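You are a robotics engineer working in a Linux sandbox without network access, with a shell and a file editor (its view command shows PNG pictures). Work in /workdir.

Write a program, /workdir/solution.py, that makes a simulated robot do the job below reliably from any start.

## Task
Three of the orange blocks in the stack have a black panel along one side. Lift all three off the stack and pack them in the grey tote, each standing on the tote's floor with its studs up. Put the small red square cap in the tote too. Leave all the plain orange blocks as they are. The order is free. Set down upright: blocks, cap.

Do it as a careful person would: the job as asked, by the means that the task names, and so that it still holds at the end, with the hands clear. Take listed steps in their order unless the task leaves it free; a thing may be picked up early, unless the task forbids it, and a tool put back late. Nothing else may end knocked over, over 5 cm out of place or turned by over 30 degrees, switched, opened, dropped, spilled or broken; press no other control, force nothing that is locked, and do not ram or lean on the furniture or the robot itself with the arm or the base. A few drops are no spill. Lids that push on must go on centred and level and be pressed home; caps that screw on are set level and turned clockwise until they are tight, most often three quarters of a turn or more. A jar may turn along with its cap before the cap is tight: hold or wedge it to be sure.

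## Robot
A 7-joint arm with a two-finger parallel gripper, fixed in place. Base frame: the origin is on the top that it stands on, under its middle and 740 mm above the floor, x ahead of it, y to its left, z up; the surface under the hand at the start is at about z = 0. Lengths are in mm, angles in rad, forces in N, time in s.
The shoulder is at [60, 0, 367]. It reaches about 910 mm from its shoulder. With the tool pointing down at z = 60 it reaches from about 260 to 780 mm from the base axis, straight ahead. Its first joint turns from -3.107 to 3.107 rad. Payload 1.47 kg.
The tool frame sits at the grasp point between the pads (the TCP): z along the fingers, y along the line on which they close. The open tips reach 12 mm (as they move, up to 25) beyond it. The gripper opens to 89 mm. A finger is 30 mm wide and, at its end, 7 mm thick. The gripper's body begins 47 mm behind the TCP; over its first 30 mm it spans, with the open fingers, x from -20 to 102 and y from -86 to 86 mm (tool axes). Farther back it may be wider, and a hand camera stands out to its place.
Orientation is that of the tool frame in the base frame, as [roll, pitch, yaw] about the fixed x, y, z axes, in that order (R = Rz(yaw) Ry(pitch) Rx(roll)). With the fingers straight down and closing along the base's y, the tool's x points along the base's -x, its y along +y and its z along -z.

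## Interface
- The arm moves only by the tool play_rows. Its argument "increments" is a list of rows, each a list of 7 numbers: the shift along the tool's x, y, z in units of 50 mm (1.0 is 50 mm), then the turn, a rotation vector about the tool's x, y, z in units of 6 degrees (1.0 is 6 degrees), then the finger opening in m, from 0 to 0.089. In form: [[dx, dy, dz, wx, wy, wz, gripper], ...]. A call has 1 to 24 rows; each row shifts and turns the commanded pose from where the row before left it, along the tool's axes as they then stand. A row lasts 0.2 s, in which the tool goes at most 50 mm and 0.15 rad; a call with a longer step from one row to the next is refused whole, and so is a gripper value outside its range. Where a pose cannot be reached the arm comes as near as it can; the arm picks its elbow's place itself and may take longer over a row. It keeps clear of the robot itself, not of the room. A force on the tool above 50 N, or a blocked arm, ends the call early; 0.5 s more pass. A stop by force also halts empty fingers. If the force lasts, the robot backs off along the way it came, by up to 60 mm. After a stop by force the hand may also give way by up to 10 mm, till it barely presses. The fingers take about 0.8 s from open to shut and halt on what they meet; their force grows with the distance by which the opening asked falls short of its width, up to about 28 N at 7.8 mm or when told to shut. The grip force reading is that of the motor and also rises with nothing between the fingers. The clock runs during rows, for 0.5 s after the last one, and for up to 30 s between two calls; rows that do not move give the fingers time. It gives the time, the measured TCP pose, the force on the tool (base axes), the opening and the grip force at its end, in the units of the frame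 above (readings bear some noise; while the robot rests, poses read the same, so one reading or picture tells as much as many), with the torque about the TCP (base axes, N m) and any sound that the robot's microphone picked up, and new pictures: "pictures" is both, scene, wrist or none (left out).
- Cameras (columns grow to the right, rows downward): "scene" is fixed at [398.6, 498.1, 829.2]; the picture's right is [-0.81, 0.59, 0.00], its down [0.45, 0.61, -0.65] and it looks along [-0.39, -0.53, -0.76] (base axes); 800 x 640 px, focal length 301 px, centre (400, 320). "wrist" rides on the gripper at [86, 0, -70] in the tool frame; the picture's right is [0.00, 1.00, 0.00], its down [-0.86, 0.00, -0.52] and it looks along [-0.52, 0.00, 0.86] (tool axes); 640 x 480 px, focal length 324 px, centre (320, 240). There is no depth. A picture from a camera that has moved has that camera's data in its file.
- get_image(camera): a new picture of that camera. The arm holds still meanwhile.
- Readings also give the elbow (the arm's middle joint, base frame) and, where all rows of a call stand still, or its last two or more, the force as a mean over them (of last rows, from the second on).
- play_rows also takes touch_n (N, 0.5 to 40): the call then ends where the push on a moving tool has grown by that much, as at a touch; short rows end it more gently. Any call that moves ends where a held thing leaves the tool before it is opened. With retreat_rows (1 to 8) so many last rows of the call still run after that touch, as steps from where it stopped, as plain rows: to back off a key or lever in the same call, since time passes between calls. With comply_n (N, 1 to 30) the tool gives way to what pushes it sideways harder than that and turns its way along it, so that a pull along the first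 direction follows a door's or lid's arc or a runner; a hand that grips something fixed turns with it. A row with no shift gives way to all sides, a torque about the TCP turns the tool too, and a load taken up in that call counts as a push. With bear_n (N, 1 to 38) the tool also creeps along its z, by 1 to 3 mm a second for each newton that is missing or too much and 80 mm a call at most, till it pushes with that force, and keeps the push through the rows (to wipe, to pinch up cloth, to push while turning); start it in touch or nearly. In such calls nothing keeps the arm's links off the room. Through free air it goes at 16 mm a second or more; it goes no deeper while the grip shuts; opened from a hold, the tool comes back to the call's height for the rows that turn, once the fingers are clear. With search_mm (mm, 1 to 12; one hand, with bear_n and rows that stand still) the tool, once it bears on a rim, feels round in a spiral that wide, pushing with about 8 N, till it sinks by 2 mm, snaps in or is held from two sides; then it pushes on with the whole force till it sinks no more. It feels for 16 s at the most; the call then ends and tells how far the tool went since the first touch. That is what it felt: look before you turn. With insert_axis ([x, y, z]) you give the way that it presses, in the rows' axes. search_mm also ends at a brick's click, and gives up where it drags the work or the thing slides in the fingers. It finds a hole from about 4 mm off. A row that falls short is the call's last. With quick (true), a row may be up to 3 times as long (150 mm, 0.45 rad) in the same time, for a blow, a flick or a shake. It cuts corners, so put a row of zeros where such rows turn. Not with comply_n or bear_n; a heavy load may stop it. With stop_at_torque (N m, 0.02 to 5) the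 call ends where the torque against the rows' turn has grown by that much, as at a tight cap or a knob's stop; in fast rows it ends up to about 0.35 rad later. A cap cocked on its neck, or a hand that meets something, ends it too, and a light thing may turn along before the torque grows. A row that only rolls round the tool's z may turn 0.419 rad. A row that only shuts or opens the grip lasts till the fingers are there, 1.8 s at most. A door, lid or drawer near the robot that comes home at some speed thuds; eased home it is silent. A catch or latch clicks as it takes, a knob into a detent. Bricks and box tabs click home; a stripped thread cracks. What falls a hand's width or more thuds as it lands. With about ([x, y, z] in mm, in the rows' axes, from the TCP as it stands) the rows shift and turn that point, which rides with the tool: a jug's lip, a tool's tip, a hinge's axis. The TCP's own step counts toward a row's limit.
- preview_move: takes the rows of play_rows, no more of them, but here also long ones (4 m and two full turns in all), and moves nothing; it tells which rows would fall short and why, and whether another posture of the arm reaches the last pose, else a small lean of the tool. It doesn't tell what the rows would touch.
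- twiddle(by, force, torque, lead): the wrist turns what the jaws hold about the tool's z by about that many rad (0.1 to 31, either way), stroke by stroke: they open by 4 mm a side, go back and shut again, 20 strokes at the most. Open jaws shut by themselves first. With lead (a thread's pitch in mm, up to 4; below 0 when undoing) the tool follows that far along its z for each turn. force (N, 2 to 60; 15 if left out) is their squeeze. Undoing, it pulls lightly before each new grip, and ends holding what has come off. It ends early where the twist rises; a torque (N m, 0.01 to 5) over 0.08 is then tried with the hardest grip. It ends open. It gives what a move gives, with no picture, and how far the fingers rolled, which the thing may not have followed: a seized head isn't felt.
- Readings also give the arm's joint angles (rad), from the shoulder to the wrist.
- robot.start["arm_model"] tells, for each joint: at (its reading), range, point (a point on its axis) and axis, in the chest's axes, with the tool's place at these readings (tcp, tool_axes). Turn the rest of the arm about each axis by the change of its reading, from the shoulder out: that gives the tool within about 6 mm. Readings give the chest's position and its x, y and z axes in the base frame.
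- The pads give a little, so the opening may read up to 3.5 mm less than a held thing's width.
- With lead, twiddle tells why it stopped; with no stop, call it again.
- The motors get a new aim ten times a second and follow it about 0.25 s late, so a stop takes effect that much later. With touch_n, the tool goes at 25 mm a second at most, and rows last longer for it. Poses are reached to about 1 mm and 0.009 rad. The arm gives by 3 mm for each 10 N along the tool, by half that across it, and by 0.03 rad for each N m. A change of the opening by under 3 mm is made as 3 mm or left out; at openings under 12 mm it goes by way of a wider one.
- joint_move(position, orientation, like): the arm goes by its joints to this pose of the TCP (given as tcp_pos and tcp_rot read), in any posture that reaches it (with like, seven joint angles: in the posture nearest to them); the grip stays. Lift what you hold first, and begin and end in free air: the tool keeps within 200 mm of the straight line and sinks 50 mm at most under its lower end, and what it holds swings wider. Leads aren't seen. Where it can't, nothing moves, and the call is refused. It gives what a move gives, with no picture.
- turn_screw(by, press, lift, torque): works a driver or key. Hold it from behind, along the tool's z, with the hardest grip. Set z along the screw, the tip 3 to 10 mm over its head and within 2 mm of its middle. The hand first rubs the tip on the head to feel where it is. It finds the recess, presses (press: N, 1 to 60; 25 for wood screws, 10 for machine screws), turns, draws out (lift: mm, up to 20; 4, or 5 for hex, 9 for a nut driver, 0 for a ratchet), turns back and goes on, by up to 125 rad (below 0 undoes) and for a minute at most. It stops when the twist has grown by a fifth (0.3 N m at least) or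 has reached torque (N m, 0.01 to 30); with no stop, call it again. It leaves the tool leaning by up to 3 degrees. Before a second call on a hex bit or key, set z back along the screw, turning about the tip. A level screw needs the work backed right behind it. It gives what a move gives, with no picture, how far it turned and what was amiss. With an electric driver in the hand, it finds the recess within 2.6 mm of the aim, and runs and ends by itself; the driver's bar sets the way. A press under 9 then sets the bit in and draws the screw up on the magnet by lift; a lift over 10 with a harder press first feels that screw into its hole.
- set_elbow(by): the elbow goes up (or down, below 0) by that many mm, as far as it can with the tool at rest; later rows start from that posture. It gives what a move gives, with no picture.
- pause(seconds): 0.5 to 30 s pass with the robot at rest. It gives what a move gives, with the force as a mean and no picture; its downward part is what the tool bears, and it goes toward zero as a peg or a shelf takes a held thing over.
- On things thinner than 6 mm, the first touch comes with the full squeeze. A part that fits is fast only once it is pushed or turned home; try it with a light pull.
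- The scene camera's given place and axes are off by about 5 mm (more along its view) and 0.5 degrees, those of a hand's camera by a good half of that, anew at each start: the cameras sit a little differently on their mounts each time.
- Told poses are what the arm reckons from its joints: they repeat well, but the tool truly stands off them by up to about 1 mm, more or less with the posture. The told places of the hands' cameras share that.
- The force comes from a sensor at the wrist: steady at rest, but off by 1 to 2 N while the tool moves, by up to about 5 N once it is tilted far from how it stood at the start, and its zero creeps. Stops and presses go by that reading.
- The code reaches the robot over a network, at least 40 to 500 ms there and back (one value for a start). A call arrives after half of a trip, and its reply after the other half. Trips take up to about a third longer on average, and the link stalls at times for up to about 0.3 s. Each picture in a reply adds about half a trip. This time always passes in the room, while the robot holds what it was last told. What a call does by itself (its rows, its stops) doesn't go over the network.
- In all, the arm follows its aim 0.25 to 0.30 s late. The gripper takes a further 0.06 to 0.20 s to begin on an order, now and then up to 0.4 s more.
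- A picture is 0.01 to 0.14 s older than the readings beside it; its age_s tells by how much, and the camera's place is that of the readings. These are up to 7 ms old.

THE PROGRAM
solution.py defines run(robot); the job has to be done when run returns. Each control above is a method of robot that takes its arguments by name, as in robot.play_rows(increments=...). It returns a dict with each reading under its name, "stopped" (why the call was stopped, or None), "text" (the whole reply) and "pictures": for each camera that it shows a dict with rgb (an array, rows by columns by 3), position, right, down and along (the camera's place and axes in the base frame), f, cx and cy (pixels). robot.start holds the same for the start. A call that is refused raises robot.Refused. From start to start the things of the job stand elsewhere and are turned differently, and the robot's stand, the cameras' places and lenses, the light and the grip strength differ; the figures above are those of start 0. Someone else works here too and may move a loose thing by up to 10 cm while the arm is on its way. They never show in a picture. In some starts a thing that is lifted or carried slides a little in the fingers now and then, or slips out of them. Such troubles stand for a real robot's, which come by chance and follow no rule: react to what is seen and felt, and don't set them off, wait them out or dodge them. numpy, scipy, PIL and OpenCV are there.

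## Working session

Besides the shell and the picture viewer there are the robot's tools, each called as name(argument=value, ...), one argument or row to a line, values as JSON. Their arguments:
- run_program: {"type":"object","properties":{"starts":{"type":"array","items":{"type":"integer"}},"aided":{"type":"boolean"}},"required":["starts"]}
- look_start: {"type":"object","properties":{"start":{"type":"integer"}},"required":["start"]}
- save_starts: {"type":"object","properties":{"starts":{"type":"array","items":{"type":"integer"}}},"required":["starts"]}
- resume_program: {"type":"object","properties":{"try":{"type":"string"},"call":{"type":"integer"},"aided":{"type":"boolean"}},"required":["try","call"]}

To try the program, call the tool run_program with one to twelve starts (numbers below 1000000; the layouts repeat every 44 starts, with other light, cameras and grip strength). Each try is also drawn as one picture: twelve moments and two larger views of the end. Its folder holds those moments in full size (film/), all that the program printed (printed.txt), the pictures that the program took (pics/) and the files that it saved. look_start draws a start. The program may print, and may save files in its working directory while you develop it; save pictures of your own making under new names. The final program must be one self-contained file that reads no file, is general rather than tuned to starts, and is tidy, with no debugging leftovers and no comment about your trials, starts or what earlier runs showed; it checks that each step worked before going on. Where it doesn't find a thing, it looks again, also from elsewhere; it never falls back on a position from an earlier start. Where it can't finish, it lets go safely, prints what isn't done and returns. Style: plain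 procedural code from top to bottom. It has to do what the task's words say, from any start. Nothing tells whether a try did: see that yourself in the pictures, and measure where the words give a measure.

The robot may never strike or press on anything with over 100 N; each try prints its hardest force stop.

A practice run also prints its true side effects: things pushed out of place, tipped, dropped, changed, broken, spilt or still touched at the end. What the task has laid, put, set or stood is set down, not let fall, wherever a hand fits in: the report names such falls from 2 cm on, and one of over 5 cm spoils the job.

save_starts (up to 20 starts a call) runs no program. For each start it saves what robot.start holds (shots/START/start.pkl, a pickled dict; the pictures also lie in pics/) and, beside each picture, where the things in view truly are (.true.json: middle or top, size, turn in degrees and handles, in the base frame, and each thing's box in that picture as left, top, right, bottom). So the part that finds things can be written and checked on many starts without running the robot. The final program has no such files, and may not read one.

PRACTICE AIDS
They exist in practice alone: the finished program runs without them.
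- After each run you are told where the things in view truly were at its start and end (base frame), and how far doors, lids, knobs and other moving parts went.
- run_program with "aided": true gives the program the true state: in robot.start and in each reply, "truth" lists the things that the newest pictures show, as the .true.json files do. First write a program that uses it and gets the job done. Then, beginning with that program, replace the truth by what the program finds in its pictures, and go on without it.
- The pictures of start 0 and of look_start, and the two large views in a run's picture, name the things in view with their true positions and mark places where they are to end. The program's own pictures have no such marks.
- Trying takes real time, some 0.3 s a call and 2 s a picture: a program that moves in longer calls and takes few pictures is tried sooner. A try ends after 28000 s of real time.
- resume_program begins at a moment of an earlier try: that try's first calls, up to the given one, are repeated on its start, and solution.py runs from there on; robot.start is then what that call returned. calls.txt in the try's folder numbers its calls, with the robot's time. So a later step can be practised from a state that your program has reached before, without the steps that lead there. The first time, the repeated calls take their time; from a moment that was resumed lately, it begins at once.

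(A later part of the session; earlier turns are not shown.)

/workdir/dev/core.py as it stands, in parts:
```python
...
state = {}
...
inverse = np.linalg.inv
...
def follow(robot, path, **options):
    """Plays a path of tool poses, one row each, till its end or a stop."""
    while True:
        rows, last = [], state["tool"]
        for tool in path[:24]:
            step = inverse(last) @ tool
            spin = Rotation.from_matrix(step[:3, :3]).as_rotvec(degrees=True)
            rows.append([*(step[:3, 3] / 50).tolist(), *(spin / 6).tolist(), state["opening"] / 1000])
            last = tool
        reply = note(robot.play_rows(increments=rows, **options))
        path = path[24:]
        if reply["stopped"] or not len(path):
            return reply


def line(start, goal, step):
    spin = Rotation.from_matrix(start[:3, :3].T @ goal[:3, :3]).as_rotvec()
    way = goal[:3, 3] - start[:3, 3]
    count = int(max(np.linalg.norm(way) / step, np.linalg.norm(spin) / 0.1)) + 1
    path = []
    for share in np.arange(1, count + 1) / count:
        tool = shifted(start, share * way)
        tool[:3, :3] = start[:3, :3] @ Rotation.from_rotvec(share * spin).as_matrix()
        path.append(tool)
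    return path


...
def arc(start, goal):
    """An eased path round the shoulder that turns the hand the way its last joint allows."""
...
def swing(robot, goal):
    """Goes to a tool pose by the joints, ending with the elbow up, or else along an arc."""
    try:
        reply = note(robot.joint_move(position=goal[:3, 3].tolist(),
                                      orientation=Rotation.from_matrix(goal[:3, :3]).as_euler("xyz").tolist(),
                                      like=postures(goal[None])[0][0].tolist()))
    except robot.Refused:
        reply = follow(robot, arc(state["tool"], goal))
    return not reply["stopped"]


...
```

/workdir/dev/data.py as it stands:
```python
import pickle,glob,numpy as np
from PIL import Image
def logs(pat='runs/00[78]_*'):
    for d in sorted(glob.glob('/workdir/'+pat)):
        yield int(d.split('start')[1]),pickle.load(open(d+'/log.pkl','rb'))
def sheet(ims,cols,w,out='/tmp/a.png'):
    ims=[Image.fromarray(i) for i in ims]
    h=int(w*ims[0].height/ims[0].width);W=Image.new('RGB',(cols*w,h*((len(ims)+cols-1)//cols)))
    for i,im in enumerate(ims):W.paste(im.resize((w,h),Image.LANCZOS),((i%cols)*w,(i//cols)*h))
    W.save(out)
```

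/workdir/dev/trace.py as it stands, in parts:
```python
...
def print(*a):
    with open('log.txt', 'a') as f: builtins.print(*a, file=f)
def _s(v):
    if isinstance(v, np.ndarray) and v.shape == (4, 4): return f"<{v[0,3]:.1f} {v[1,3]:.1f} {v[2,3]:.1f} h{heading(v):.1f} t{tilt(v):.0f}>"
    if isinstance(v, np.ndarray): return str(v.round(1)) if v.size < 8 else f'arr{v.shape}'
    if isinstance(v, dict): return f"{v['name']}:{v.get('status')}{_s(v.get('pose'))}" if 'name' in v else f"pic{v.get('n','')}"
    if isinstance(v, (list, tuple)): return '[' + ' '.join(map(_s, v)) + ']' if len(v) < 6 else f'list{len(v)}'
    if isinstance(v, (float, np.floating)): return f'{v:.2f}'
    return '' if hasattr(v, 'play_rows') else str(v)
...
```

```bash
cd /workdir/dev && cat main.py
```

```text
# ---------------------------------------------------------------- finding things

def look(robot, target, distance, twist=0, aside=0):
    tool = view_pose(np.asarray(target, float), distance, twist, aside)
    if tool is not None:
        travel(robot, tool)
    return snapshot(robot)


def snapshot(robot):
    return develop(robot.get_image(camera="wrist")["pictures"]["wrist"])


def surveys(robot):
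    """Pictures of all the table within reach: those at hand first, then new ones from other places."""
    if state["survey"]:
        yield state["survey"]
    for radius, distance, bearings in ((520, 790, range(-90, 91, 45)), (660, 700, range(80, -81, -40)),
                                       (400, 700, range(-100, 101, 40))):
        spots = [SHOULDER * [1, 1, 0] + radius * turn("z", bearing)[:3, 0] for bearing in bearings]
        state["survey"] = [look(robot, spot, distance) for spot in spots]
        yield state["survey"]


def fit_tote(pictures, guess, *mount_play):
    return fit_edges(pictures, RIM, matches(pictures, RIM, guess, 150, range(-45, 46, 3), 3)[0][1], *mount_play)


def find_tote(robot):
    """Finds the tote. Views of its rim with the camera turned both ways also tell how the camera is mounted."""
    for pictures in surveys(robot):
        guess = matches(pictures, RIM, pose((350, 0, TOTE_HEIGHT)), 750, range(0, 180, 3), 4)[0][1]
        views = [look(robot, guess[:3, 3], *view) for view in ((310, -90), (450, 0), (310, 90))]
        tote, share, mount = fit_tote(views, guess, (2.5, 0.2))
        if share > 0.55:
            state.update(tote=tote, mount=mount, survey=[remounted(picture, mount) for picture in pictures])
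            return
    raise RuntimeError("the tote was not found")


def orange_share(pictures, frame, ys):
    """How orange a band of a block's top is in each of the pictures that show it."""
    points = carried(frame, [[(x, y, 0) for x in range(-70, 71, 10)] for y in ys])
    bands = [sample(picture, "orange", points) for picture in pictures]
    return [np.nanmean(band) for band in bands if np.isfinite(band).mean() > 0.3]


def read_stack(pictures, block):
    """The poses of the stack's top blocks round a known one: the panelled, and the plain."""
    panelled, plain = [], []
    for step in itertools.product(range(-1, 2), range(-7, 8)):
        cell = block @ pose((*(STACK_PITCH * step), 0))
        if min(orange_share(pictures, cell, range(-20, 21, 10)), default=0) < 0.7:
            continue
        sides = [side for side in (cell, cell @ turn("z", 180))
                 if min(orange_share(pictures, side, (36, 40, 44))[:1], default=1) < 0.4]
        (panelled if sides else plain).append(sides[0] if sides else cell)
    return panelled, plain


def stack_scenery(panelled, plain):
    """What stays of the stack: its columns of blocks and the red base under them."""
    shape = [(pose((0, 0, -130)), (*BLOCK_HALF, 130)), (pose(), (STUD_X + 28, 28, STUD_HEIGHT))]
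    tops = plain + [shifted(block, -UP * BLOCK_HEIGHT) for block in panelled]
    base = [(pose((*top[:2, 3], 28), heading(top)), (*(BLOCK_HALF + 36), 30)) for top in tops]
    return ([{"shape": shape, "colour": "orange", "pose": top} for top in tops]
            + [{"shape": base, "colour": "red", "pose": pose()}])


def fit_stacked(picture, guess):
    """The pose of a panelled block on the stack near a guess; None if there is none."""
    score, guess = matches([picture], PANEL_TOP, guess, 24, range(-6, 7, 2), 2)[0]
    block, share, _ = fit_edges([picture], TOP_EDGES, guess)
    return block if score > 0.5 and share > 0.45 else None


def find_stack(robot):
    for pictures in surveys(robot):
        guess = matches(pictures, PANEL_TOP, pose((350, 0, STACK_TOP)), 900, range(0, 360, 4), 5)[0][1]
        picture = look(robot, guess[:3, 3], 400)
        block = fit_stacked(picture, guess)
        panelled, plain = ([], []) if block is None else read_stack([picture] + pictures, block)
        if len(panelled) == 3:
            state["things"] += [{**BLOCK, "pose": block, "status": "stacked"} for block in panelled]
            state["scenery"] += stack_scenery(panelled, plain)
            return
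    raise RuntimeError("the three panelled blocks were not found")


def find_plain_blocks():
    """Notes the loose plain blocks, so that they are neither hit nor taken for a fallen one."""
    pictures = isolated(state["survey"], BLOCK)
    for place in lumps(pictures, "orange", (350, 0), 800, [55])[:4]:
        misfit, frame = fit_thing(pictures, BLOCK, place)
        if misfit < 1.5 * MISFIT_LIMIT:
            state["scenery"].append({**BLOCK, "pose": frame})


def find_cap(robot):
    for pictures in surveys(robot):
        pictures = isolated(pictures, CAP)
        places = [place for place in lumps(pictures, "red", (350, 0), 800, [55])
                  if np.linalg.norm(place - SHOULDER) < 1000]
        for misfit, frame in sorted((fit_thing(pictures, CAP, place, True) for place in places[:6]), key=first):
            cap = {**CAP, "pose": frame, "status": "standing"}
            if misfit < 2 * MISFIT_LIMIT and locate(robot, cap):
                state["things"].append(cap)
                return
    raise RuntimeError("the cap was not found")


def update_tote(tote):
    """Takes a new pose of the tote; if it has moved, what is in it has moved along."""
    change = tote @ inverse(state["tote"])
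    if apart(tote, state["tote"]) > 4 or abs(heading(change)) > 1.5:
        for thing in state["things"]:
            if thing is not state["held"] and in_tote(middle(thing)):
                thing["pose"] = change @ thing["pose"]
    state["tote"] = tote


def locate_tote(robot):
    """Measures the tote anew and gives the pictures. Past a held thing, it takes its corners one by one."""
    spots = [(0, 0, 0)] if state["held"] is None else [(170, 120, 0), (170, -120, 0), (-170, -120, 0)]
    for distance, aside in ((400, 0), (520, 15), (600, -15)):
        pictures = [look(robot, spot, distance, 0, aside) for spot in carried(state["tote"], spots)]
        tote, share, _ = fit_tote(pictures, state["tote"])
        if share > 0.4:
            update_tote(tote)
            return pictures
    raise RuntimeError("the tote is not to be found any more")


def locate(robot, thing):
    """Measures a thing's pose from close by, looking farther round where it has moved or fallen."""
    if thing["status"] == "stacked":
        for aside in (0, 15, -15):
            block = fit_stacked(look(robot, thing["pose"][:3, 3], 260, 0, aside), thing["pose"])
            if block is not None:
                thing["pose"] = block
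                return True
        thing["status"] = "fallen"
    if thing["status"] != "fallen":
        frame = refit([look(robot, middle(thing), 440)], thing, thing["pose"])
        if frame is not None:
            thing["pose"] = frame
            return True
    spot = middle(thing) * [1, 1, 0]
    pictures = isolated([look(robot, spot, 720, 0, aside) for aside in (-10, 10)], thing)
    places = lumps(pictures, thing["colour"], spot, 500, range(50, 351, 50))
    for place in sorted(places, key=lambda place: np.linalg.norm((place - spot)[:2]))[:3]:
        pictures = isolated([look(robot, place, 450, 0, aside) for aside in (25, 0, -25)], thing)
        for place in lumps(pictures, thing["colour"], place, 100, range(50, 351, 20))[:1]:
            misfit, frame = fit_thing(pictures, thing, place, thing["status"] == "standing")
            if misfit < MISFIT_LIMIT and filled(pictures, thing, frame) > thing["fill"]:
                thing["pose"] = frame
                return True
    return False


# ---------------------------------------------------------------- planning

def grip_table(thing, grips, lift):
    """The ways round that a thing's pose can be read, and what each grip costs for each."""
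    frames = [thing["pose"] @ turn("z", angle) for angle in thing["turns"]]
    boxes = tote_walls() + others(thing)
    costs = np.array([grip_costs(frame, grips, thing["opening"], boxes, lift) for frame in frames])
    if thing["status"] == "stacked":
        costs += [np.minimum(strain(shifted(frame @ grips, UP * STACK_LIFT)), 4) for frame in frames]
    return frames, costs


def best_plan(frames, picks, grips, goals, puts):
    """The cheapest way from a pick to a put: (cost, the thing's pose, grip, goal)."""
    costs = picks.min(axis=0) + puts.min(axis=0)
    best = np.argmin(costs)
    return costs[best], frames[np.argmin(picks[:, best])], grips[best], goals[np.argmin(puts[:, best])]


def plan_block(block, grip=None):
    """Chooses a grip and a slot for a block that leave good slots for those still on the stack."""
    grips, base = stud_grips()
    packed = [other["slot"] for other in state["things"] if other["status"] == "packed" and "slot" in other]
    later = [grip_table(other, grips, 36) for other in state["things"]
             if other["status"] == "stacked" and other is not block]
    if grip is None:
        frames, picks = grip_table(block, grips, 36 if block["status"] == "stacked" else 120)
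    else:
        frames, picks = [block["pose"]], np.where(np.all(grips == grip, axis=(1, 2)), 0, np.inf)[None]
    boxes = tote_walls() + others(block)
    choices = [(np.inf, None, None)]
    for layout in LAYOUTS:
        if not set(packed) <= set(layout):
            continue
        goals = {slot: slot_poses(state["tote"], slot) for slot in layout if slot not in packed}
        puts = {slot: base + [grip_costs(goal, grips, block["release"], boxes, 215) for goal in goals[slot]]
                for slot in goals}
        for slot, *rest in itertools.permutations(goals):
            cost, *plan = best_plan(frames, picks, grips, goals[slot], puts[slot])
            cost += sum(min(best_plan(*table, grips, goals[other], puts[other])[0], 50)
                        for table, other in zip(later, rest))
            choices.append((cost + (layout is LAYOUTS[-1]), plan, slot))
    _, plan, block["slot"] = min(choices, key=first)
    return plan


def plan_cap(cap, grip=None):
    """Chooses a grip for the cap and a stud to stand it on."""
    grips, base = wall_grips() if grip is None else (grip[None], 0)
    frames, picks = grip_table(cap, grips, 120) if grip is None else ([cap["pose"]], np.zeros((1, 1)))
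    goals = [block["pose"] @ pose((x, 0, CAP_HEIGHT), angle) for block in state["things"]
             if block["status"] == "packed" for x in (-STUD_X, STUD_X) for angle in cap["turns"]]
    boxes = tote_walls() + others(cap)
    puts = np.array([grip_costs(goal, grips, cap["release"], boxes, 110) for goal in goals]).reshape(-1, len(grips))
    cost, *plan = best_plan(frames, picks + base, grips, goals, puts) if goals else [np.inf]
    return plan if np.isfinite(cost) else None


def route(thing, grip, start, goal):
    """The best path for a held thing between two tool poses: out from its neighbours, up, over and down."""
    body, half = solid(thing["shape"], inverse(grip))[0]
    skin = carried(body, np.array(list(itertools.product((-1, -0.5, 0, 0.5, 1), (-1, 0, 1), (-1, 1)))) * half)
    boxes = tote_walls() + others(thing)
    choices = []
    exits = [np.zeros(3)] + [far * (start @ inverse(grip) @ turn("z", angle))[:3, 0] * [1, 1, 0]
                             for far in (70, 140, 210) for angle in range(0, 360, 30)]
    for height, leave in itertools.product((CARRY_HEIGHT, STACK_TOP + 70), exits):
        via = raised(shifted(start, leave), height + start[2, 3] - carried(start, skin)[:, 2].min())
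        above = raised(goal, height - 15 + goal[2, 3] - carried(goal, skin)[:, 2].min())
        path = np.array(line(start, via, 25) + arc(via, above) + line(above, goal, 25))
        way = np.cumsum(np.linalg.norm(np.diff(path[:, :3, 3], axis=0, prepend=start[None, :3, 3]), axis=1))
        if choices and way[-1] / 100 > min(choices, key=first)[0]:
            continue
        room = np.minimum(box_distance(carried(path, skin) - 15 * UP, boxes).min(axis=1),
                          clearance(path, thing["gaps"][1], boxes))
        lack = np.maximum(np.minimum(way / 10 - 10, 20) - room, 0)
        choices.append((way[-1] / 100 + lack.max() + lack.mean() + min(strain(path).max(), 30), list(path)))
    return min(choices, key=first)[1]


# ---------------------------------------------------------------- handling

def holds(thing):
    """Whether the thing is still in the fingers; if not, notes where it fell from."""
    if state["held"] is thing and state["gap"] < thing["gaps"][0]:
        state["held"] = None
        thing.update(status="fallen", pose=state["tool"] @ inverse(state["grip"]))
    return state["held"] is thing


def let_go(robot, thing):
    """Opens the fingers a little and draws them off a thing."""
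    state["held"] = None
    set_fingers(robot, thing["release"])
    move(robot, shifted(state["tool"], thing["standoff"] * thing["pose"][:3, 2]), 15)
    if in_tote(state["tool"][:3, 3]) and state["tool"][2, 3] < TOTE_HEIGHT + 70:
        move(robot, shifted(state["tool"], UP * (TOTE_HEIGHT + 70 - state["tool"][2, 3])))


def lifted(tool, height):
    """The tool pose straight above by `height`, or by as much of it as the arm reaches."""
    tools = shifted([tool] * 21, np.linspace(0, max(height, 0), 21)[:, None] * UP)
    return tools[np.argmin(np.append(np.isfinite(strain(tools))[1:], False))]


def grasp(robot, thing, grip):
    """Closes the fingers on a thing, unless it has moved or something is in their way."""
    state["opening"] = thing["opening"]
    if not travel(robot, shifted(thing["pose"] @ grip, thing["standoff"] * thing["pose"][:3, 2])):
        return False
    if thing["status"] == "standing":
        frame = refit([snapshot(robot)], thing, thing["pose"])
        if frame is None or apart(frame, thing["pose"]) > 10:
            return False
        thing["pose"] = frame
    tool = thing["pose"] @ grip
    move(robot, tool, 10, touch_n=4)
    if np.linalg.norm(state["tool"][:3, 3] - tool[:3, 3]) < 8:
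        set_fingers(robot, 0)
        if thing["gaps"][0] < state["gap"] < thing["gaps"][1]:
            state.update(held=thing, grip=grip)
            return True
    let_go(robot, thing)
    return False


def tote_in_place(picture):
    """Whether what a picture shows of the tote's rim, if anything, is where it should be."""
    if len(edge_marks(picture, RIM, state["tote"], 4)) < 20:
        return True
    tote, share, _ = fit_edges([picture], RIM, state["tote"])
    return share > 0.5 and apart(tote, state["tote"]) < 8


def lower(robot, thing, goal, sunk):
    """Feels a held thing down to a pose, trying a little to each side where it is caught on the way."""
    tool = goal @ state["grip"]
    for offset in ((0, 0), (6, 0), (-6, 0), (0, 6), (0, -6)):
        target = shifted(tool, goal[:3, :2] @ offset)
        if any(offset):
            move(robot, shifted(state["tool"], UP * 12), 6)
            move(robot, shifted(target, UP * (state["tool"][2, 3] - tool[2, 3])), 6)
        move(robot, shifted(target, -UP * 6), 20, touch_n=4)
        if not holds(thing):
            return False
        if state["tool"][2, 3] - tool[2, 3] < sunk + 12:
            return True
    move(robot, raised(state["tool"], TRAVEL_HEIGHT))
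    return False


def pack(robot, thing):
    """Takes a thing to its place in the tote and sets it down there."""
    planner = plan_cap if thing["name"] == "cap" else plan_block
    plan = planner(thing)
    if plan is None:
        return
    thing["pose"], grip, goal = plan
    clear = lifted(thing["pose"] @ grip, CARRY_HEIGHT - lowest(thing["shape"], thing["pose"]))
    hover = shifted(goal @ grip, UP * (HOVER_HEIGHT - lowest(thing["shape"], goal)))
    path = route(thing, grip, clear, hover)
    if not grasp(robot, thing, grip):
        return
    move(robot, clear, 12 if thing["status"] == "stacked" else 25)
    for _ in range(3):
        if not holds(thing):
            return
        arrived = not follow(robot, path)["stopped"]
        if not holds(thing):
            return
        picture = snapshot(robot)
        if arrived and tote_in_place(picture):
            frame = state["tool"] @ inverse(grip)
            seen = refit([picture], thing, frame, [2]) if thing["name"] == "cap" else None
            if lower(robot, thing, goal, 15 if seen is None else frame[2, 3] - seen[2, 3]):
                frame = state["tool"] @ inverse(grip)
                thing.update(status="packed", pose=pose((*frame[:2, 3], goal[2, 3]), heading(frame)))
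                let_go(robot, thing)
                return
        if not holds(thing):
            return
        locate_tote(robot)
        plan = planner(thing, grip)
        if plan is None:
            break
        goal = plan[2]
        path = route(thing, grip, state["tool"], shifted(goal @ grip, UP * (HOVER_HEIGHT - lowest(thing["shape"], goal))))
    raise RuntimeError("no way to set it down")


def check_packed(robot):
    """Looks into the tote; what isn't where it was set down has to be packed again."""
    pictures = locate_tote(robot)
    for thing in state["things"]:
        if thing["status"] == "packed":
            frame = refit(pictures, thing, thing["pose"])
            if frame is None or apart(frame, thing["pose"]) > 8:
                thing["status"] = "fallen"


def next_thing():
    """Loose blocks first, then the stack from its front, the farthest first, and the cap last."""
    def rank(thing):
        if thing["status"] != "stacked":
            return (2 if thing["name"] == "cap" else 0,)
        ahead = sum((inverse(thing["pose"]) @ other["pose"])[1, 3] > BLOCK_HALF[1]
                    for other in state["things"] if other["status"] == "stacked")
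        return 1, ahead, -np.linalg.norm(middle(thing) - SHOULDER)

    return min((thing for thing in state["things"] if thing["status"] != "packed" and thing.get("tries", 0) < TRIES),
               key=rank, default=None)


def run(robot):
    note(robot.start)
    state.update(opening=89, mount=np.eye(4), held=None, tote=None, survey=[], things=[],
                 scenery=[{"shape": STAND_SHAPE, "colour": "grey", "pose": pose()}])
    try:
        find_tote(robot)
        find_stack(robot)
        find_plain_blocks()
        find_cap(robot)
        while (thing := next_thing()) is not None:
            thing["tries"] = thing.get("tries", 0) + 1
            if locate(robot, thing):
                pack(robot, thing)
            state["opening"] = 89
            check_packed(robot)
    except RuntimeError as reason:
        print("Stopped:", reason)
```

```bash
cd /workdir/dev && cat trace.py exp1.py mk.sh; ls ../runs | tail -20
```

```text
# ---- dev tracing (never part of the final file)
import builtins, pickle, time as _time, functools, copy
_shots = []
def print(*a):
    with open('log.txt', 'a') as f: builtins.print(*a, file=f)
def _s(v):
    if isinstance(v, np.ndarray) and v.shape == (4, 4): return f"<{v[0,3]:.1f} {v[1,3]:.1f} {v[2,3]:.1f} h{heading(v):.1f} t{tilt(v):.0f}>"
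    if isinstance(v, np.ndarray): return str(v.round(1)) if v.size < 8 else f'arr{v.shape}'
    if isinstance(v, dict): return f"{v['name']}:{v.get('status')}{_s(v.get('pose'))}" if 'name' in v else f"pic{v.get('n','')}"
    if isinstance(v, (list, tuple)): return '[' + ' '.join(map(_s, v)) + ']' if len(v) < 6 else f'list{len(v)}'
    if isinstance(v, (float, np.floating)): return f'{v:.2f}'
    return '' if hasattr(v, 'play_rows') else str(v)
def _trace(name):
    f = globals()[name]
    def g(*a, **k):
        t = _time.process_time(); before = ' '.join(map(_s, a)); r = f(*a, **k)
        print(f"{state.get('clock',0):.0f} c{state.get('calls',0)} {name}({before}) -> {_s(r)} gap {state['gap']} [{_time.process_time()-t:.1f}s]"); return r
    globals()[name] = g
for _n in 'fit_tote fit_stacked fit_thing refit plan_block plan_cap plan_aside route grasp lower tote_in_place locate lifted cap_mouth'.split():
    if _n in globals(): _trace(_n)
_note = note
def note(reply):
    state['clock'] = reply['clock']; state['calls'] = state.get('calls', -1) + 1
    if reply.get('stopped') or 'heard' in reply['text']: print('   STOP', state['calls'], reply['tcp_pos'], reply['finger_gap'], reply['wrist_force'], (reply.get('stopped') or '')[:70], [l for l in reply['text'].split('\n') if 'heard' in l])
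    return _note(reply)
def snapshot(robot):
    r = robot.get_image(camera="wrist"); state['calls'] += 1
    _shots.append((r, copy.deepcopy({k: v for k, v in state.items() if k != 'survey'})))
    return {**develop(r["pictures"]["wrist"]), 'n': len(_shots) - 1}
_run = run
def run(robot):
    try: _run(robot)
    finally:
        print('END', [_s(t) + f" x{t.get('tries')}" for t in state['things']])
        for r, _ in _shots: r['pictures']['wrist'].pop('rgb')
        pickle.dump(_shots, open('shots.pkl', 'wb'))

def setup(robot):
    note(robot.start)
    state.update(opening=89, mount=np.eye(4), held=None, tote=pose((399,242,180),-158), survey=[], things=[],
                 scenery=[{"shape": STAND_SHAPE, "colour": "grey", "pose": pose()}])
    b=pose((654,-156,STACK_TOP),42)
    c=lambda i,j:b@pose((204.7*i,-103.2*j,0))
    state['scenery']+=stack_scenery([c(0,0),c(1,0)],[c(i,j) for i in (0,1) for j in range(1,6)])
def tr(robot,tag):
    r=follow(robot,[state['tool']],pictures='both')
    t=min([dict(centre=[0,0,0],tilt=0,foot_top_z=0)]+[t for t in r['truth'] if t['name']in('block','star block')],key=lambda t:np.linalg.norm(t['centre']-state['tool'][:3,3]))
    print(tag,t['centre'],t['tilt'],t['foot_top_z'],'gap',r['finger_gap'],r['finger_force'],r['wrist_force'])
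def run(robot):
    setup(robot)
    th={**BLOCK,'pose':pose((280,628,100)),'status':'fallen'};state['things'].append(th)
    for lean,l2 in ((75,25),(60,15),(80,20),(70,35)):
        th['status']='fallen';set_fingers(robot,89)
        locate(robot,th)
        if tilt(th['pose'])<45:break
        grips=np.array([stud_grip(s,lean,0) for s in(-1,1)])
        frames,costs=grip_table(th,grips,60);print(lean,l2,costs.min())
        if not np.isfinite(costs.min()):continue
        i,j=np.unravel_index(np.argmin(costs),costs.shape);th['pose']=P=frames[i];side=(-1,1)[j]
        if not grasp(robot,th,grips[j]):continue
        t0=state['tool']
        move(robot,shifted(t0,UP*80),8);tr(robot,'lift')
        up=pose((*P[:2,3],101.6),heading(P))
        move(robot,shifted(up@stud_grip(side,l2,0),UP*24),8);tr(robot,'turned')
        move(robot,shifted(state['tool'],-UP*30),8,touch_n=5);tr(robot,'down');th['pose']=up;let_go(robot,th);tr(robot,'free')
        th['status']='standing';set_fingers(robot,89);locate(robot,th)
        if tilt(th['pose'])>45:continue
        if th['pose'][:3,0]@P[:3,0]<0:th['pose']=th['pose']@turn('z',180)
        th['status']='fallen';g=stud_grip(side,30,0);grasp(robot,th,g);move(robot,shifted(state['tool'],UP*40))
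        s=np.sign(P[2,1]);move(robot,pose((*P[:2,3],125),heading(P))@turn('x',s*68)@g);move(robot,shifted(state['tool'],-UP*50),touch_n=3);tr(robot,'laid');set_fingers(robot,89)
#!/bin/sh
# mk.sh [extra dev files]  -> ../solution.py
cd /workdir/dev && cat core.py vision.py shapes.py main.py "$@" > ../solution.py && python3 -c "import runpy;runpy.run_path('../solution.py')"
008_start5
008_start7
008_start8
009_start10
009_start14
009_start17
009_start18
009_start27
009_start4
009_start5
009_start7
011_start0
011_start11
011_start20
012_start0
013_start5
014_start11
015_start11
016_start55
017_start55
```

```bash
cd /workdir/runs/017_start55 && ls . pics | head -60; tail -12 calls.txt | cut -c1-400; tail -25 printed.txt; cat log.txt | tail -30 | cut -c1-220
```

```text
.:
calls.txt
film
film.png
log.txt
pics
printed.txt
solution.py

pics:
000_scene.json
000_scene.png
000_wrist.json
000_wrist.png
004_wrist.json
004_wrist.png
006_wrist.json
006_wrist.png
010_wrist.json
010_wrist.png
013_wrist.json
013_wrist.png
017_wrist.json
017_wrist.png
027_scene.json
027_scene.png
027_wrist.json
027_wrist.png
029_scene.json
029_scene.png
029_wrist.json
029_wrist.png
031_scene.json
031_scene.png
031_wrist.json
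031_wrist.png
034_scene.json
034_scene.png
034_wrist.json
034_wrist.png
039_wrist.json
039_wrist.png
24 49.4 s play_rows
25 50.4 s play_rows
26 52.3 s play_rows
27 54.0 s play_rows
28 55.1 s play_rows
29 57.1 s play_rows
30 59.8 s play_rows
31 63.4 s joint_move
32 63.6 s get_image
33 67.5 s joint_move
34 69.4 s play_rows
35 70.7 s play_rows
  File "<frozen runpy>", line 203, in _run_module_as_main
  File "<frozen runpy>", line 88, in _run_code
  File "solution.py", line 1191, in run
    th['status']='fallen';g=stud_grip(side,30,0);grasp(robot,th,g);move(robot,shifted(state['tool'],UP*40))
                                                 ~~~~~^^^^^^^^^^^^
  File "solution.py", line 1138, in g
    t = _time.process_time(); before = ' '.join(map(_s, a)); r = f(*a, **k)
                                                                 ~^^^^^^^^^
  File "solution.py", line 1007, in grasp
    move(robot, tool, 10, touch_n=4)
    ~~~~^^^^^^^^^^^^^^^^^^^^^^^^^^^^
  File "solution.py", line 326, in move
    return not follow(robot, line(state["tool"], goal, step), **options)["stopped"]
               ~~~~~~^^^^^^^^^^^^^^^^^^^^^^^^^^^^^^^^^^^^^^^^^^^^^^^^^^^
  File "solution.py", line 306, in follow
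    reply = note(robot.play_rows(increments=rows, **options))
                 ~~~~~~~~~~~~~~~^^^^^^^^^^^^^^^^^^^^^^^^^^^^
           ~~~~~~~~~~~~^^
Refused: row 1 steps farther than a row can; nothing moved
18 c14 fit_thing([pic2 pic3 pic4] block:fallen<280.0 628.0 100.0 h0.0 t0> [210. 658.  50.] False) -> [0.39 <277.7 632.3 50.7 h21.1 t90>] gap 88.9 [0.7s]
18 c14 locate( block:fallen<280.0 628.0 100.0 h0.0 t0>) -> True gap 88.9 [1.1s]
75 25 0.0
40 c19 grasp( block:fallen<277.7 632.3 50.7 h21.1 t90> <50.5 18.4 21.7 h-90.0 t105>) -> True gap 53.8 [0.0s]
lift [269.0, 656.0, 103.0] 47 [22.0, 184.0] gap 53.4 26.7 [0.5, 0.1, -2.3]
turned [272.0, 645.0, 91.0] 20 [13.0, 168.0] gap 53.4 26.2 [0.4, -0.4, -2.0]
   STOP 24 [327.2, 642.2, 137.7] 53.4 [0.3, -0.1, -1.6] stopped in row 4: the force on the tool changed by as much as was aske []
down [272.0, 644.0, 76.0] 19 [0.0, 153.0] gap 53.4 26.5 [0.5, 0.0, -1.9]
free [264.0, 665.0, 64.0] 0 [0.0, 127.0] gap 65.9 0.1 [0.2, -0.2, 0.0]
63 c32 refit([pic5] block:standing<277.7 632.3 101.6 h21.1 t0> <277.7 632.3 101.6 h21.1 t0>) -> <261.8 666.7 101.6 h20.5 t0> gap 88.9 [0.0s]
63 c32 locate( block:standing<277.7 632.3 101.6 h21.1 t0>) -> True gap 88.9 [0.1s]
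```

```bash
cd /workdir/runs/012_start0 && cat log.txt | cut -c1-200; cat ../../dev/mont.py; cat ../../dev/lib.py
```

```text
30 c16 fit_tote([pic5 pic6 pic7] <548.4 -367.0 180.0 h24.0 t0> [2.50 0.20]) -> [<551.1 -366.6 180.0 h24.5 t0> 1.00 <0.4 -0.8 1.0 h-0.0 t0>] gap 88.8 [0.1s]
36 c18 fit_stacked(pic8 <53.9 -650.1 260.6 h-48.0 t0>) -> <50.3 -651.5 260.6 h-48.0 t0> gap 88.8 [0.0s]
36 c18 fit_thing([pic0 pic1 pic2 pic3 pic4] block:NoneNone [ 920. -140.   55.]) -> [0.64 <909.6 -208.9 56.8 h-69.6 t88>] gap 88.8 [0.8s]
36 c18 fit_thing([pic0 pic1 pic2 pic3 pic4] cap:NoneNone [ 170. -210.   55.] True) -> [0.21 <159.4 -222.2 94.0 h27.6 t0>] gap 88.8 [0.0s]
41 c21 refit([pic9] cap:standing<159.4 -222.2 94.0 h27.6 t0> <159.4 -222.2 94.0 h27.6 t0>) -> <158.6 -223.0 94.0 h26.9 t0> gap 88.8 [0.0s]
41 c21 locate( cap:standing<159.4 -222.2 94.0 h27.6 t0>) -> True gap 88.8 [0.1s]
46 c24 fit_stacked(pic10 <264.0 -734.7 260.6 h-48.0 t0>) -> <264.2 -733.5 260.6 h-47.8 t0> gap 88.8 [0.0s]
46 c24 locate( block:stacked<264.0 -734.7 260.6 h-48.0 t0>) -> True gap 88.8 [0.1s]
46 c24 plan_block(block:stacked<264.2 -733.5 260.6 h-47.8 t0>) -> [<264.2 -733.5 260.6 h132.2 t0> <50.5 0.7 27.8 h90.0 t155> <632.8 -397.5 105.6 h-155.5 t0>] gap 88.8 [0.3s]
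46 c24 lifted(<229.7 -696.5 288.4 h-137.8 t155> 69.00) -> <229.7 -696.5 357.4 h-137.8 t155> gap 88.8 [0.0s]
46 c24 route(block:stacked<264.2 -733.5 260.6 h132.2 t0> <50.5 0.7 27.8 h90.0 t155> <229.7 -696.5 357.4 h-137.8 t155> <587.2 -419.1 344.4 h-65.5 t155>) -> list26 gap 88.8 [0.3s]
57 c28 grasp( block:stacked<264.2 -733.5 260.6 h132.2 t0> <50.5 0.7 27.8 h90.0 t155>) -> True gap 53.1 [0.0s]
66 c32 tote_in_place(pic11) -> True gap 53.1 [0.0s]
   STOP 33 [588.3, -418.9, 134.2] 53.1 [0.6, 0.7, 0.5] stopped in row 11: the force on the tool changed by as much as was ask []
76 c33 lower( block:stacked<264.2 -733.5 260.6 h132.2 t0> <632.8 -397.5 105.6 h-155.5 t0> 15) -> True gap 53.1 [0.0s]
86 c39 fit_tote([pic12] <551.1 -366.6 180.0 h24.5 t0>) -> [<551.0 -366.5 180.0 h24.6 t0> 1.00 <0.0 0.0 0.0 h-0.0 t0>] gap 88.8 [0.1s]
86 c39 refit([pic12] block:packed<634.2 -397.5 105.6 h-155.6 t0> <634.2 -397.5 105.6 h-155.6 t0>) -> <635.0 -397.9 105.6 h-155.4 t0> gap 88.8 [0.0s]
89 c41 fit_stacked(pic13 <127.1 -582.5 260.6 h-48.0 t0>) -> <126.4 -582.0 260.6 h-47.9 t0> gap 88.8 [0.0s]
89 c41 locate( block:stacked<127.1 -582.5 260.6 h-48.0 t0>) -> True gap 88.8 [0.1s]
89 c41 plan_block(block:stacked<126.4 -582.0 260.6 h-47.9 t0>) -> [<126.4 -582.0 260.6 h-47.9 t0> <50.5 0.0 23.5 h-90.0 t180> <452.9 -421.3 105.6 h114.6 t0>] gap 88.8 [0.1s]
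89 c41 lifted(<160.2 -619.5 284.1 h-137.9 t180> 69.00) -> <160.2 -619.5 353.1 h-137.9 t180> gap 88.8 [0.0s]
89 c41 route(block:stacked<126.4 -582.0 260.6 h-47.9 t0> <50.5 0.0 23.5 h-90.0 t180> <160.2 -619.5 353.1 h-137.9 t180> <431.9 -375.3 340.1 h24.6 t180>) -> list44 gap 88.8 [0.3s]
101 c45 grasp( block:stacked<126.4 -582.0 260.6 h-47.9 t0> <50.5 0.0 23.5 h-90.0 t180>) -> True gap 53.1 [0.0s]
114 c49 tote_in_place(pic14) -> True gap 53.1 [0.0s]
   STOP 50 [432.3, -376.0, 129.4] 53.1 [-0.4, -0.1, 0.5] stopped in row 11: the force on the tool changed by as much as was ask []
125 c50 lower( block:stacked<126.4 -582.0 260.6 h-47.9 t0> <452.9 -421.3 105.6 h114.6 t0> 15) -> True gap 53.1 [0.0s]
136 c56 fit_tote([pic15] <551.0 -366.5 180.0 h24.6 t0>) -> [<550.9 -366.4 180.0 h24.6 t0> 1.00 <0.0 0.0 0.0 h0.0 t0>] gap 88.8 [0.1s]
136 c56 refit([pic15] block:packed<453.5 -421.8 105.6 h114.8 t0> <453.5 -421.8 105.6 h114.8 t0>) -> <451.5 -420.9 105.6 h114.7 t0> gap 88.8 [0.0s]
136 c56 refit([pic15] block:packed<634.2 -397.5 105.6 h-155.6 t0> <634.2 -397.5 105.6 h-155.6 t0>) -> <634.0 -398.3 105.6 h-155.5 t0> gap 88.8 [0.0s]
138 c58 fit_stacked(pic16 <50.3 -651.5 260.6 h-48.0 t0>) -> <50.6 -651.5 260.6 h-48.0 t0> gap 88.8 [0.0s]
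138 c58 locate( block:stacked<50.3 -651.5 260.6 h-48.0 t0>) -> True gap 88.8 [0.1s]
138 c58 plan_block(block:stacked<50.6 -651.5 260.6 h-48.0 t0>) -> [<50.6 -651.5 260.6 h132.0 t0> <50.5 0.0 23.5 h90.0 t180> <581.0 -284.4 105.6 h-155.4 t0>] gap 88.8 [0.1s]
138 c58 lifted(<16.8 -614.0 284.1 h-138.0 t180> 69.00) -> <16.8 -614.0 353.1 h-138.0 t180> gap 88.8 [0.0s]
138 c58 route(block:stacked<50.6 -651.5 260.6 h132.0 t0> <50.5 0.0 23.5 h90.0 t180> <16.8 -614.0 353.1 h-138.0 t180> <535.1 -305.4 340.1 h-65.4 t180>) -> list26 gap 88.8 [0.3s]
150 c62 grasp( block:stacked<50.6 -651.5 260.6 h132.0 t0> <50.5 0.0 23.5 h90.0 t180>) -> True gap 53.1 [0.0s]
159 c66 tote_in_place(pic17) -> True gap 53.1 [0.0s]
   STOP 67 [534.7, -306.8, 129.6] 53.1 [0.0, -0.1, -2.0] stopped in row 11: the force on the tool changed by as much as was ask []
170 c67 lower( block:stacked<50.6 -651.5 260.6 h132.0 t0> <581.0 -284.4 105.6 h-155.4 t0> 15) -> True gap 53.1 [0.0s]
179 c73 fit_tote([pic18] <550.9 -366.4 180.0 h24.6 t0>) -> [<550.8 -366.5 180.0 h24.5 t0> 1.00 <-0.0 0.0 0.0 h0.0 t0>] gap 88.8 [0.1s]
179 c73 refit([pic18] block:packed<580.5 -285.6 105.6 h-155.2 t0> <580.5 -285.6 105.6 h-155.2 t0>) -> <581.1 -285.4 105.6 h-155.0 t0> gap 88.8 [0.0s]
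179 c73 refit([pic18] block:packed<453.5 -421.8 105.6 h114.8 t0> <453.5 -421.8 105.6 h114.8 t0>) -> <451.1 -421.1 105.6 h114.6 t0> gap 88.8 [0.0s]
179 c73 refit([pic18] block:packed<634.2 -397.5 105.6 h-155.6 t0> <634.2 -397.5 105.6 h-155.6 t0>) -> <633.8 -398.2 105.6 h-155.5 t0> gap 88.8 [0.0s]
183 c76 refit([pic19] cap:standing<158.6 -223.0 94.0 h26.9 t0> <158.6 -223.0 94.0 h26.9 t0>) -> <158.5 -222.8 94.0 h26.8 t0> gap 88.8 [0.0s]
183 c76 locate( cap:standing<158.6 -223.0 94.0 h26.9 t0>) -> True gap 88.8 [0.1s]
183 c76 plan_cap(cap:standing<158.5 -222.8 94.0 h26.8 t0>) -> [<158.5 -222.8 94.0 h-63.2 t0> <39.0 -5.0 -7.2 h90.0 t155> <626.3 -264.4 199.6 h-65.2 t0>] gap 88.8 [0.2s]
183 c76 lifted(<171.6 -259.8 86.8 h26.8 t155> 228.00) -> <171.6 -259.8 121.0 h26.8 t155> gap 88.8 [0.0s]
183 c76 route(cap:standing<158.5 -222.8 94.0 h-63.2 t0> <39.0 -5.0 -7.2 h90.0 t155> <171.6 -259.8 121.0 h26.8 t155> <638.2 -301.9 301.8 h24.8 t155>) -> list24 gap 88.8 [0.4s]
199 c80 refit([pic20] cap:standing<158.5 -222.8 94.0 h-63.2 t0> <158.5 -222.8 94.0 h-63.2 t0>) -> <158.1 -223.1 94.0 h-63.5 t0> gap 39.3 [0.0s]
206 c82 grasp( cap:standing<158.5 -222.8 94.0 h-63.2 t0> <39.0 -5.0 -7.2 h90.0 t155>) -> True gap 7.9 [0.1s]
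213 c85 tote_in_place(pic21) -> True gap 7.9 [0.0s]
213 c85 refit([pic21] cap:standing<158.1 -223.1 94.0 h-63.5 t0> <627.2 -264.3 308.1 h-65.1 t0> [2]) -> <627.2 -264.3 310.2 h-65.1 t0> gap 7.9 [0.0s]
   STOP 86 [638.3, -301.6, 192.0] 7.9 [0.3, -0.6, 1.0] stopped in row 6: the force on the tool changed by as much as was aske []
219 c86 lower( cap:standing<158.1 -223.1 94.0 h-63.5 t0> <626.3 -264.4 199.6 h-65.2 t0> -2.13) -> True gap 7.9 [0.0s]
228 c91 fit_tote([pic22] <550.8 -366.5 180.0 h24.5 t0>) -> [<551.1 -366.7 180.0 h24.5 t0> 1.00 <-0.0 -0.0 0.0 h-0.0 t0>] gap 88.8 [0.1s]
228 c91 refit([pic22] block:packed<580.5 -285.6 105.6 h-155.2 t0> <580.5 -285.6 105.6 h-155.2 t0>) -> <580.5 -285.6 105.6 h-154.7 t0> gap 88.8 [0.0s]
228 c91 refit([pic22] block:packed<453.5 -421.8 105.6 h114.8 t0> <453.5 -421.8 105.6 h114.8 t0>) -> <451.9 -421.0 105.6 h114.6 t0> gap 88.8 [0.0s]
228 c91 refit([pic22] block:packed<634.2 -397.5 105.6 h-155.6 t0> <634.2 -397.5 105.6 h-155.6 t0>) -> <633.9 -398.5 105.6 h-155.6 t0> gap 88.8 [0.0s]
228 c91 refit([pic22] cap:packed<626.4 -264.1 199.6 h-65.1 t0> <626.4 -264.1 199.6 h-65.1 t0>) -> <627.0 -261.6 199.6 h-65.7 t0> gap 88.8 [0.0s]
END ['block:packed<580.5 -285.6 105.6 h-155.2 t0> x1', 'block:packed<453.5 -421.8 105.6 h114.8 t0> x1', 'block:packed<634.2 -397.5 105.6 h-155.6 t0> x1', 'cap:packed<626.4 -264.1 199.6 h-65.1 t0> x1']
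import sys
from PIL import Image
# mont.py out cols width files...
out,cols,w=sys.argv[1],int(sys.argv[2]),int(sys.argv[3]);fs=sys.argv[4:]
h=int(w*.78);W=Image.new('RGB',(cols*w,h*((len(fs)+cols-1)//cols)))
for i,f in enumerate(fs):
    im=Image.open(f);im.thumbnail((w,h),Image.LANCZOS);W.paste(im,((i%cols)*w,(i//cols)*h))
W.save(out)
import sys,os
D=os.path.dirname(os.path.abspath(__file__))
for f in ('core','vision','shapes','main'):
    if os.path.exists(f'{D}/{f}.py'): exec(compile(open(f'{D}/{f}.py').read(),f,'exec'))
from data import *
def truth(T,name):
    if name=='tote':return [pose(t['top'][:2]+[180],t['yaw']) for t in T if t['name']=='crate']
    if name=='block':return [pose(t['centre'][:2]+[t['centre'][2]+38.3],t['yaw']-90) for t in T if t['name']=='star block']
    return [pose(t['centre'][:2]+[t['centre'][2]+47],t['yaw']) for t in T if t['name']=='cap marker']
def pic(r,c='wrist'):
    note(r);return develop(r['pictures'][c])
np.set_printoptions(precision=2,suppress=True,linewidth=200)
state.update(mount=np.eye(4),tote=None,held=None,things=[],scenery=[])
```

```bash
cd /workdir/dev && python3 - <<'E'
import re
s=open('core.py').read()
s=s.replace('''    """Plays a path of tool poses, one row each, till its end or a stop."""
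    while True:
''','''    """Plays a path of tool poses, one row each; tells whether the tool got to its end without a stop."""
    while path:
''')
s=s.replace('''        path = path[24:]
        if reply["stopped"] or not len(path):
            return reply
''','''        miss = inverse(last) @ state["tool"]
        if reply["stopped"] or np.linalg.norm(miss[:3, 3]) > 6 or Rotation.from_matrix(miss[:3, :3]).magnitude() > 0.05:
            return False
        path = path[24:] and line(state["tool"], path[24], 48) + path[25:]
    return True
''')
s=s.replace('''    return not follow(robot, line(state["tool"], goal, step), **options)["stopped"]''','''    return follow(robot, line(state["tool"], goal, step), **options)''')
s=s.replace('''        reply = follow(robot, arc(state["tool"], goal))
    return not reply["stopped"]''','''        return follow(robot, arc(state["tool"], goal))
    return not reply["stopped"]''')
s=s.replace("np.linalg.norm(spin) / 0.1)) + 1","np.linalg.norm(spin) / 0.14)) + 1")
open('core.py','w').write(s)
s=open('main.py').read()
s=s.replace('arrived = not follow(robot, path)["stopped"]','arrived = follow(robot, path)')
open('main.py','w').write(s)
s=open('trace.py').read()
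s=s.replace("_note = note\n","""_follow = follow
def follow(robot, path, **k):
    ok = _follow(robot, path, **k)
    if not ok and 'touch_n' not in k: print('   SHORT', state['calls'], _s(state['tool']), 'goal', _s(path[-1]), state['joints'])
    return ok
_note = note
""")
open('trace.py','w').write(s)
E
./mk.sh trace.py; grep -n "0.14" core.py
```

```text
317:    count = int(max(np.linalg.norm(way) / step, np.linalg.norm(spin) / 0.14)) + 1
```

run_program(
  starts=[1,4,6],
)

```text
start 1: the program ran to its end; ended at 257 s after 112 calls; force stops 0; side effects: none; picture: runs/018_start1/film.png
truly, at the start (base frame, mm): star block middle [807.0, -333.0, 222.0], turned 87.0 degrees; crate top [610.0, 112.0, 4.0], turned -147.0 degrees; star block middle [602.0, -323.0, 222.0], turned 87.0 degrees; star block middle [598.0, -426.0, 222.0], turned 87.0 degrees; cap marker middle [282.0, -188.0, 47.0], turned 155.0 degrees; grey tote middle [610.0, 112.0, 90.0], turned -147.0 degrees
truly, at the end (base frame, mm): star block middle [698.0, 95.0, 68.0], turned 123.0 degrees; crate top [610.0, 112.0, 4.0], turned -147.0 degrees; star block middle [512.0, 61.0, 68.0], turned -147.0 degrees; star block middle [631.0, 200.0, 68.0], turned 123.0 degrees; cap marker middle [672.0, 229.0, 153.0], turned -58.0 degrees; grey tote middle [610.0, 112.0, 90.0], turned -147.0 degrees

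start 4: the program ran to its end; ended at 210 s after 87 calls; force stops 0; side effects: none; picture: runs/018_start4/film.png
truly, at the start (base frame, mm): star block middle [657.0, -583.0, 222.0], turned 87.0 degrees; crate top [360.0, -136.0, 4.0], turned -114.0 degrees; star block middle [452.0, -573.0, 222.0], turned 87.0 degrees; star block middle [448.0, -676.0, 222.0], turned 87.0 degrees; cap marker middle [1.0, -354.0, 47.0], turned 8.0 degrees; block middle [-137.0, -624.0, 64.0], turned 148.0 degrees
truly, at the end (base frame, mm): star block middle [399.0, -24.0, 68.0], turned -114.0 degrees; star block middle [301.0, -240.0, 68.0], turned -114.0 degrees; star block middle [350.0, -133.0, 68.0], turned -114.0 degrees; cap marker middle [399.0, -154.0, 153.0], turned -24.0 degrees; grey tote middle [360.0, -136.0, 90.0], turned -114.0 degrees

start 6: the program ran to its end; ended at 406 s after 219 calls; force stops 0; side effects: star block was let fall 3 cm into its place; picture: runs/018_start6/film.png
truly, at the start (base frame, mm): star block middle [144.0, 583.0, 222.0], turned -93.0 degrees; crate top [434.0, 93.0, 4.0], turned 105.0 degrees; star block middle [348.0, 573.0, 222.0], turned -93.0 degrees; star block middle [353.0, 676.0, 222.0], turned -93.0 degrees; cap marker middle [779.0, 375.0, 47.0], turned 149.0 degrees; block middle [143.0, 583.0, 121.0], turned -93.0 degrees; block middle [147.0, 686.0, 222.0], turned -93.0 degrees; block middle [348.0, 573.0, 121.0], turned -93.0 degrees; block middle [152.0, 789.0, 222.0], turned -93.0 degrees; block middle [357.0, 779.0, 222.0], turned -93.0 degrees
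truly, at the end (base frame, mm): star block middle [393.0, 206.0, 68.0], turned 105.0 degrees; crate top [434.0, 93.0, 4.0], turned 105.0 degrees; star block middle [453.0, -22.0, 68.0], turned -75.0 degrees; star block middle [358.0, 679.0, 222.0], turned -92.0 degrees; cap marker middle [854.0, 312.0, 47.0], turned 156.0 degrees; grey tote middle [434.0, 93.0, 90.0], turned 105.0 degrees
```

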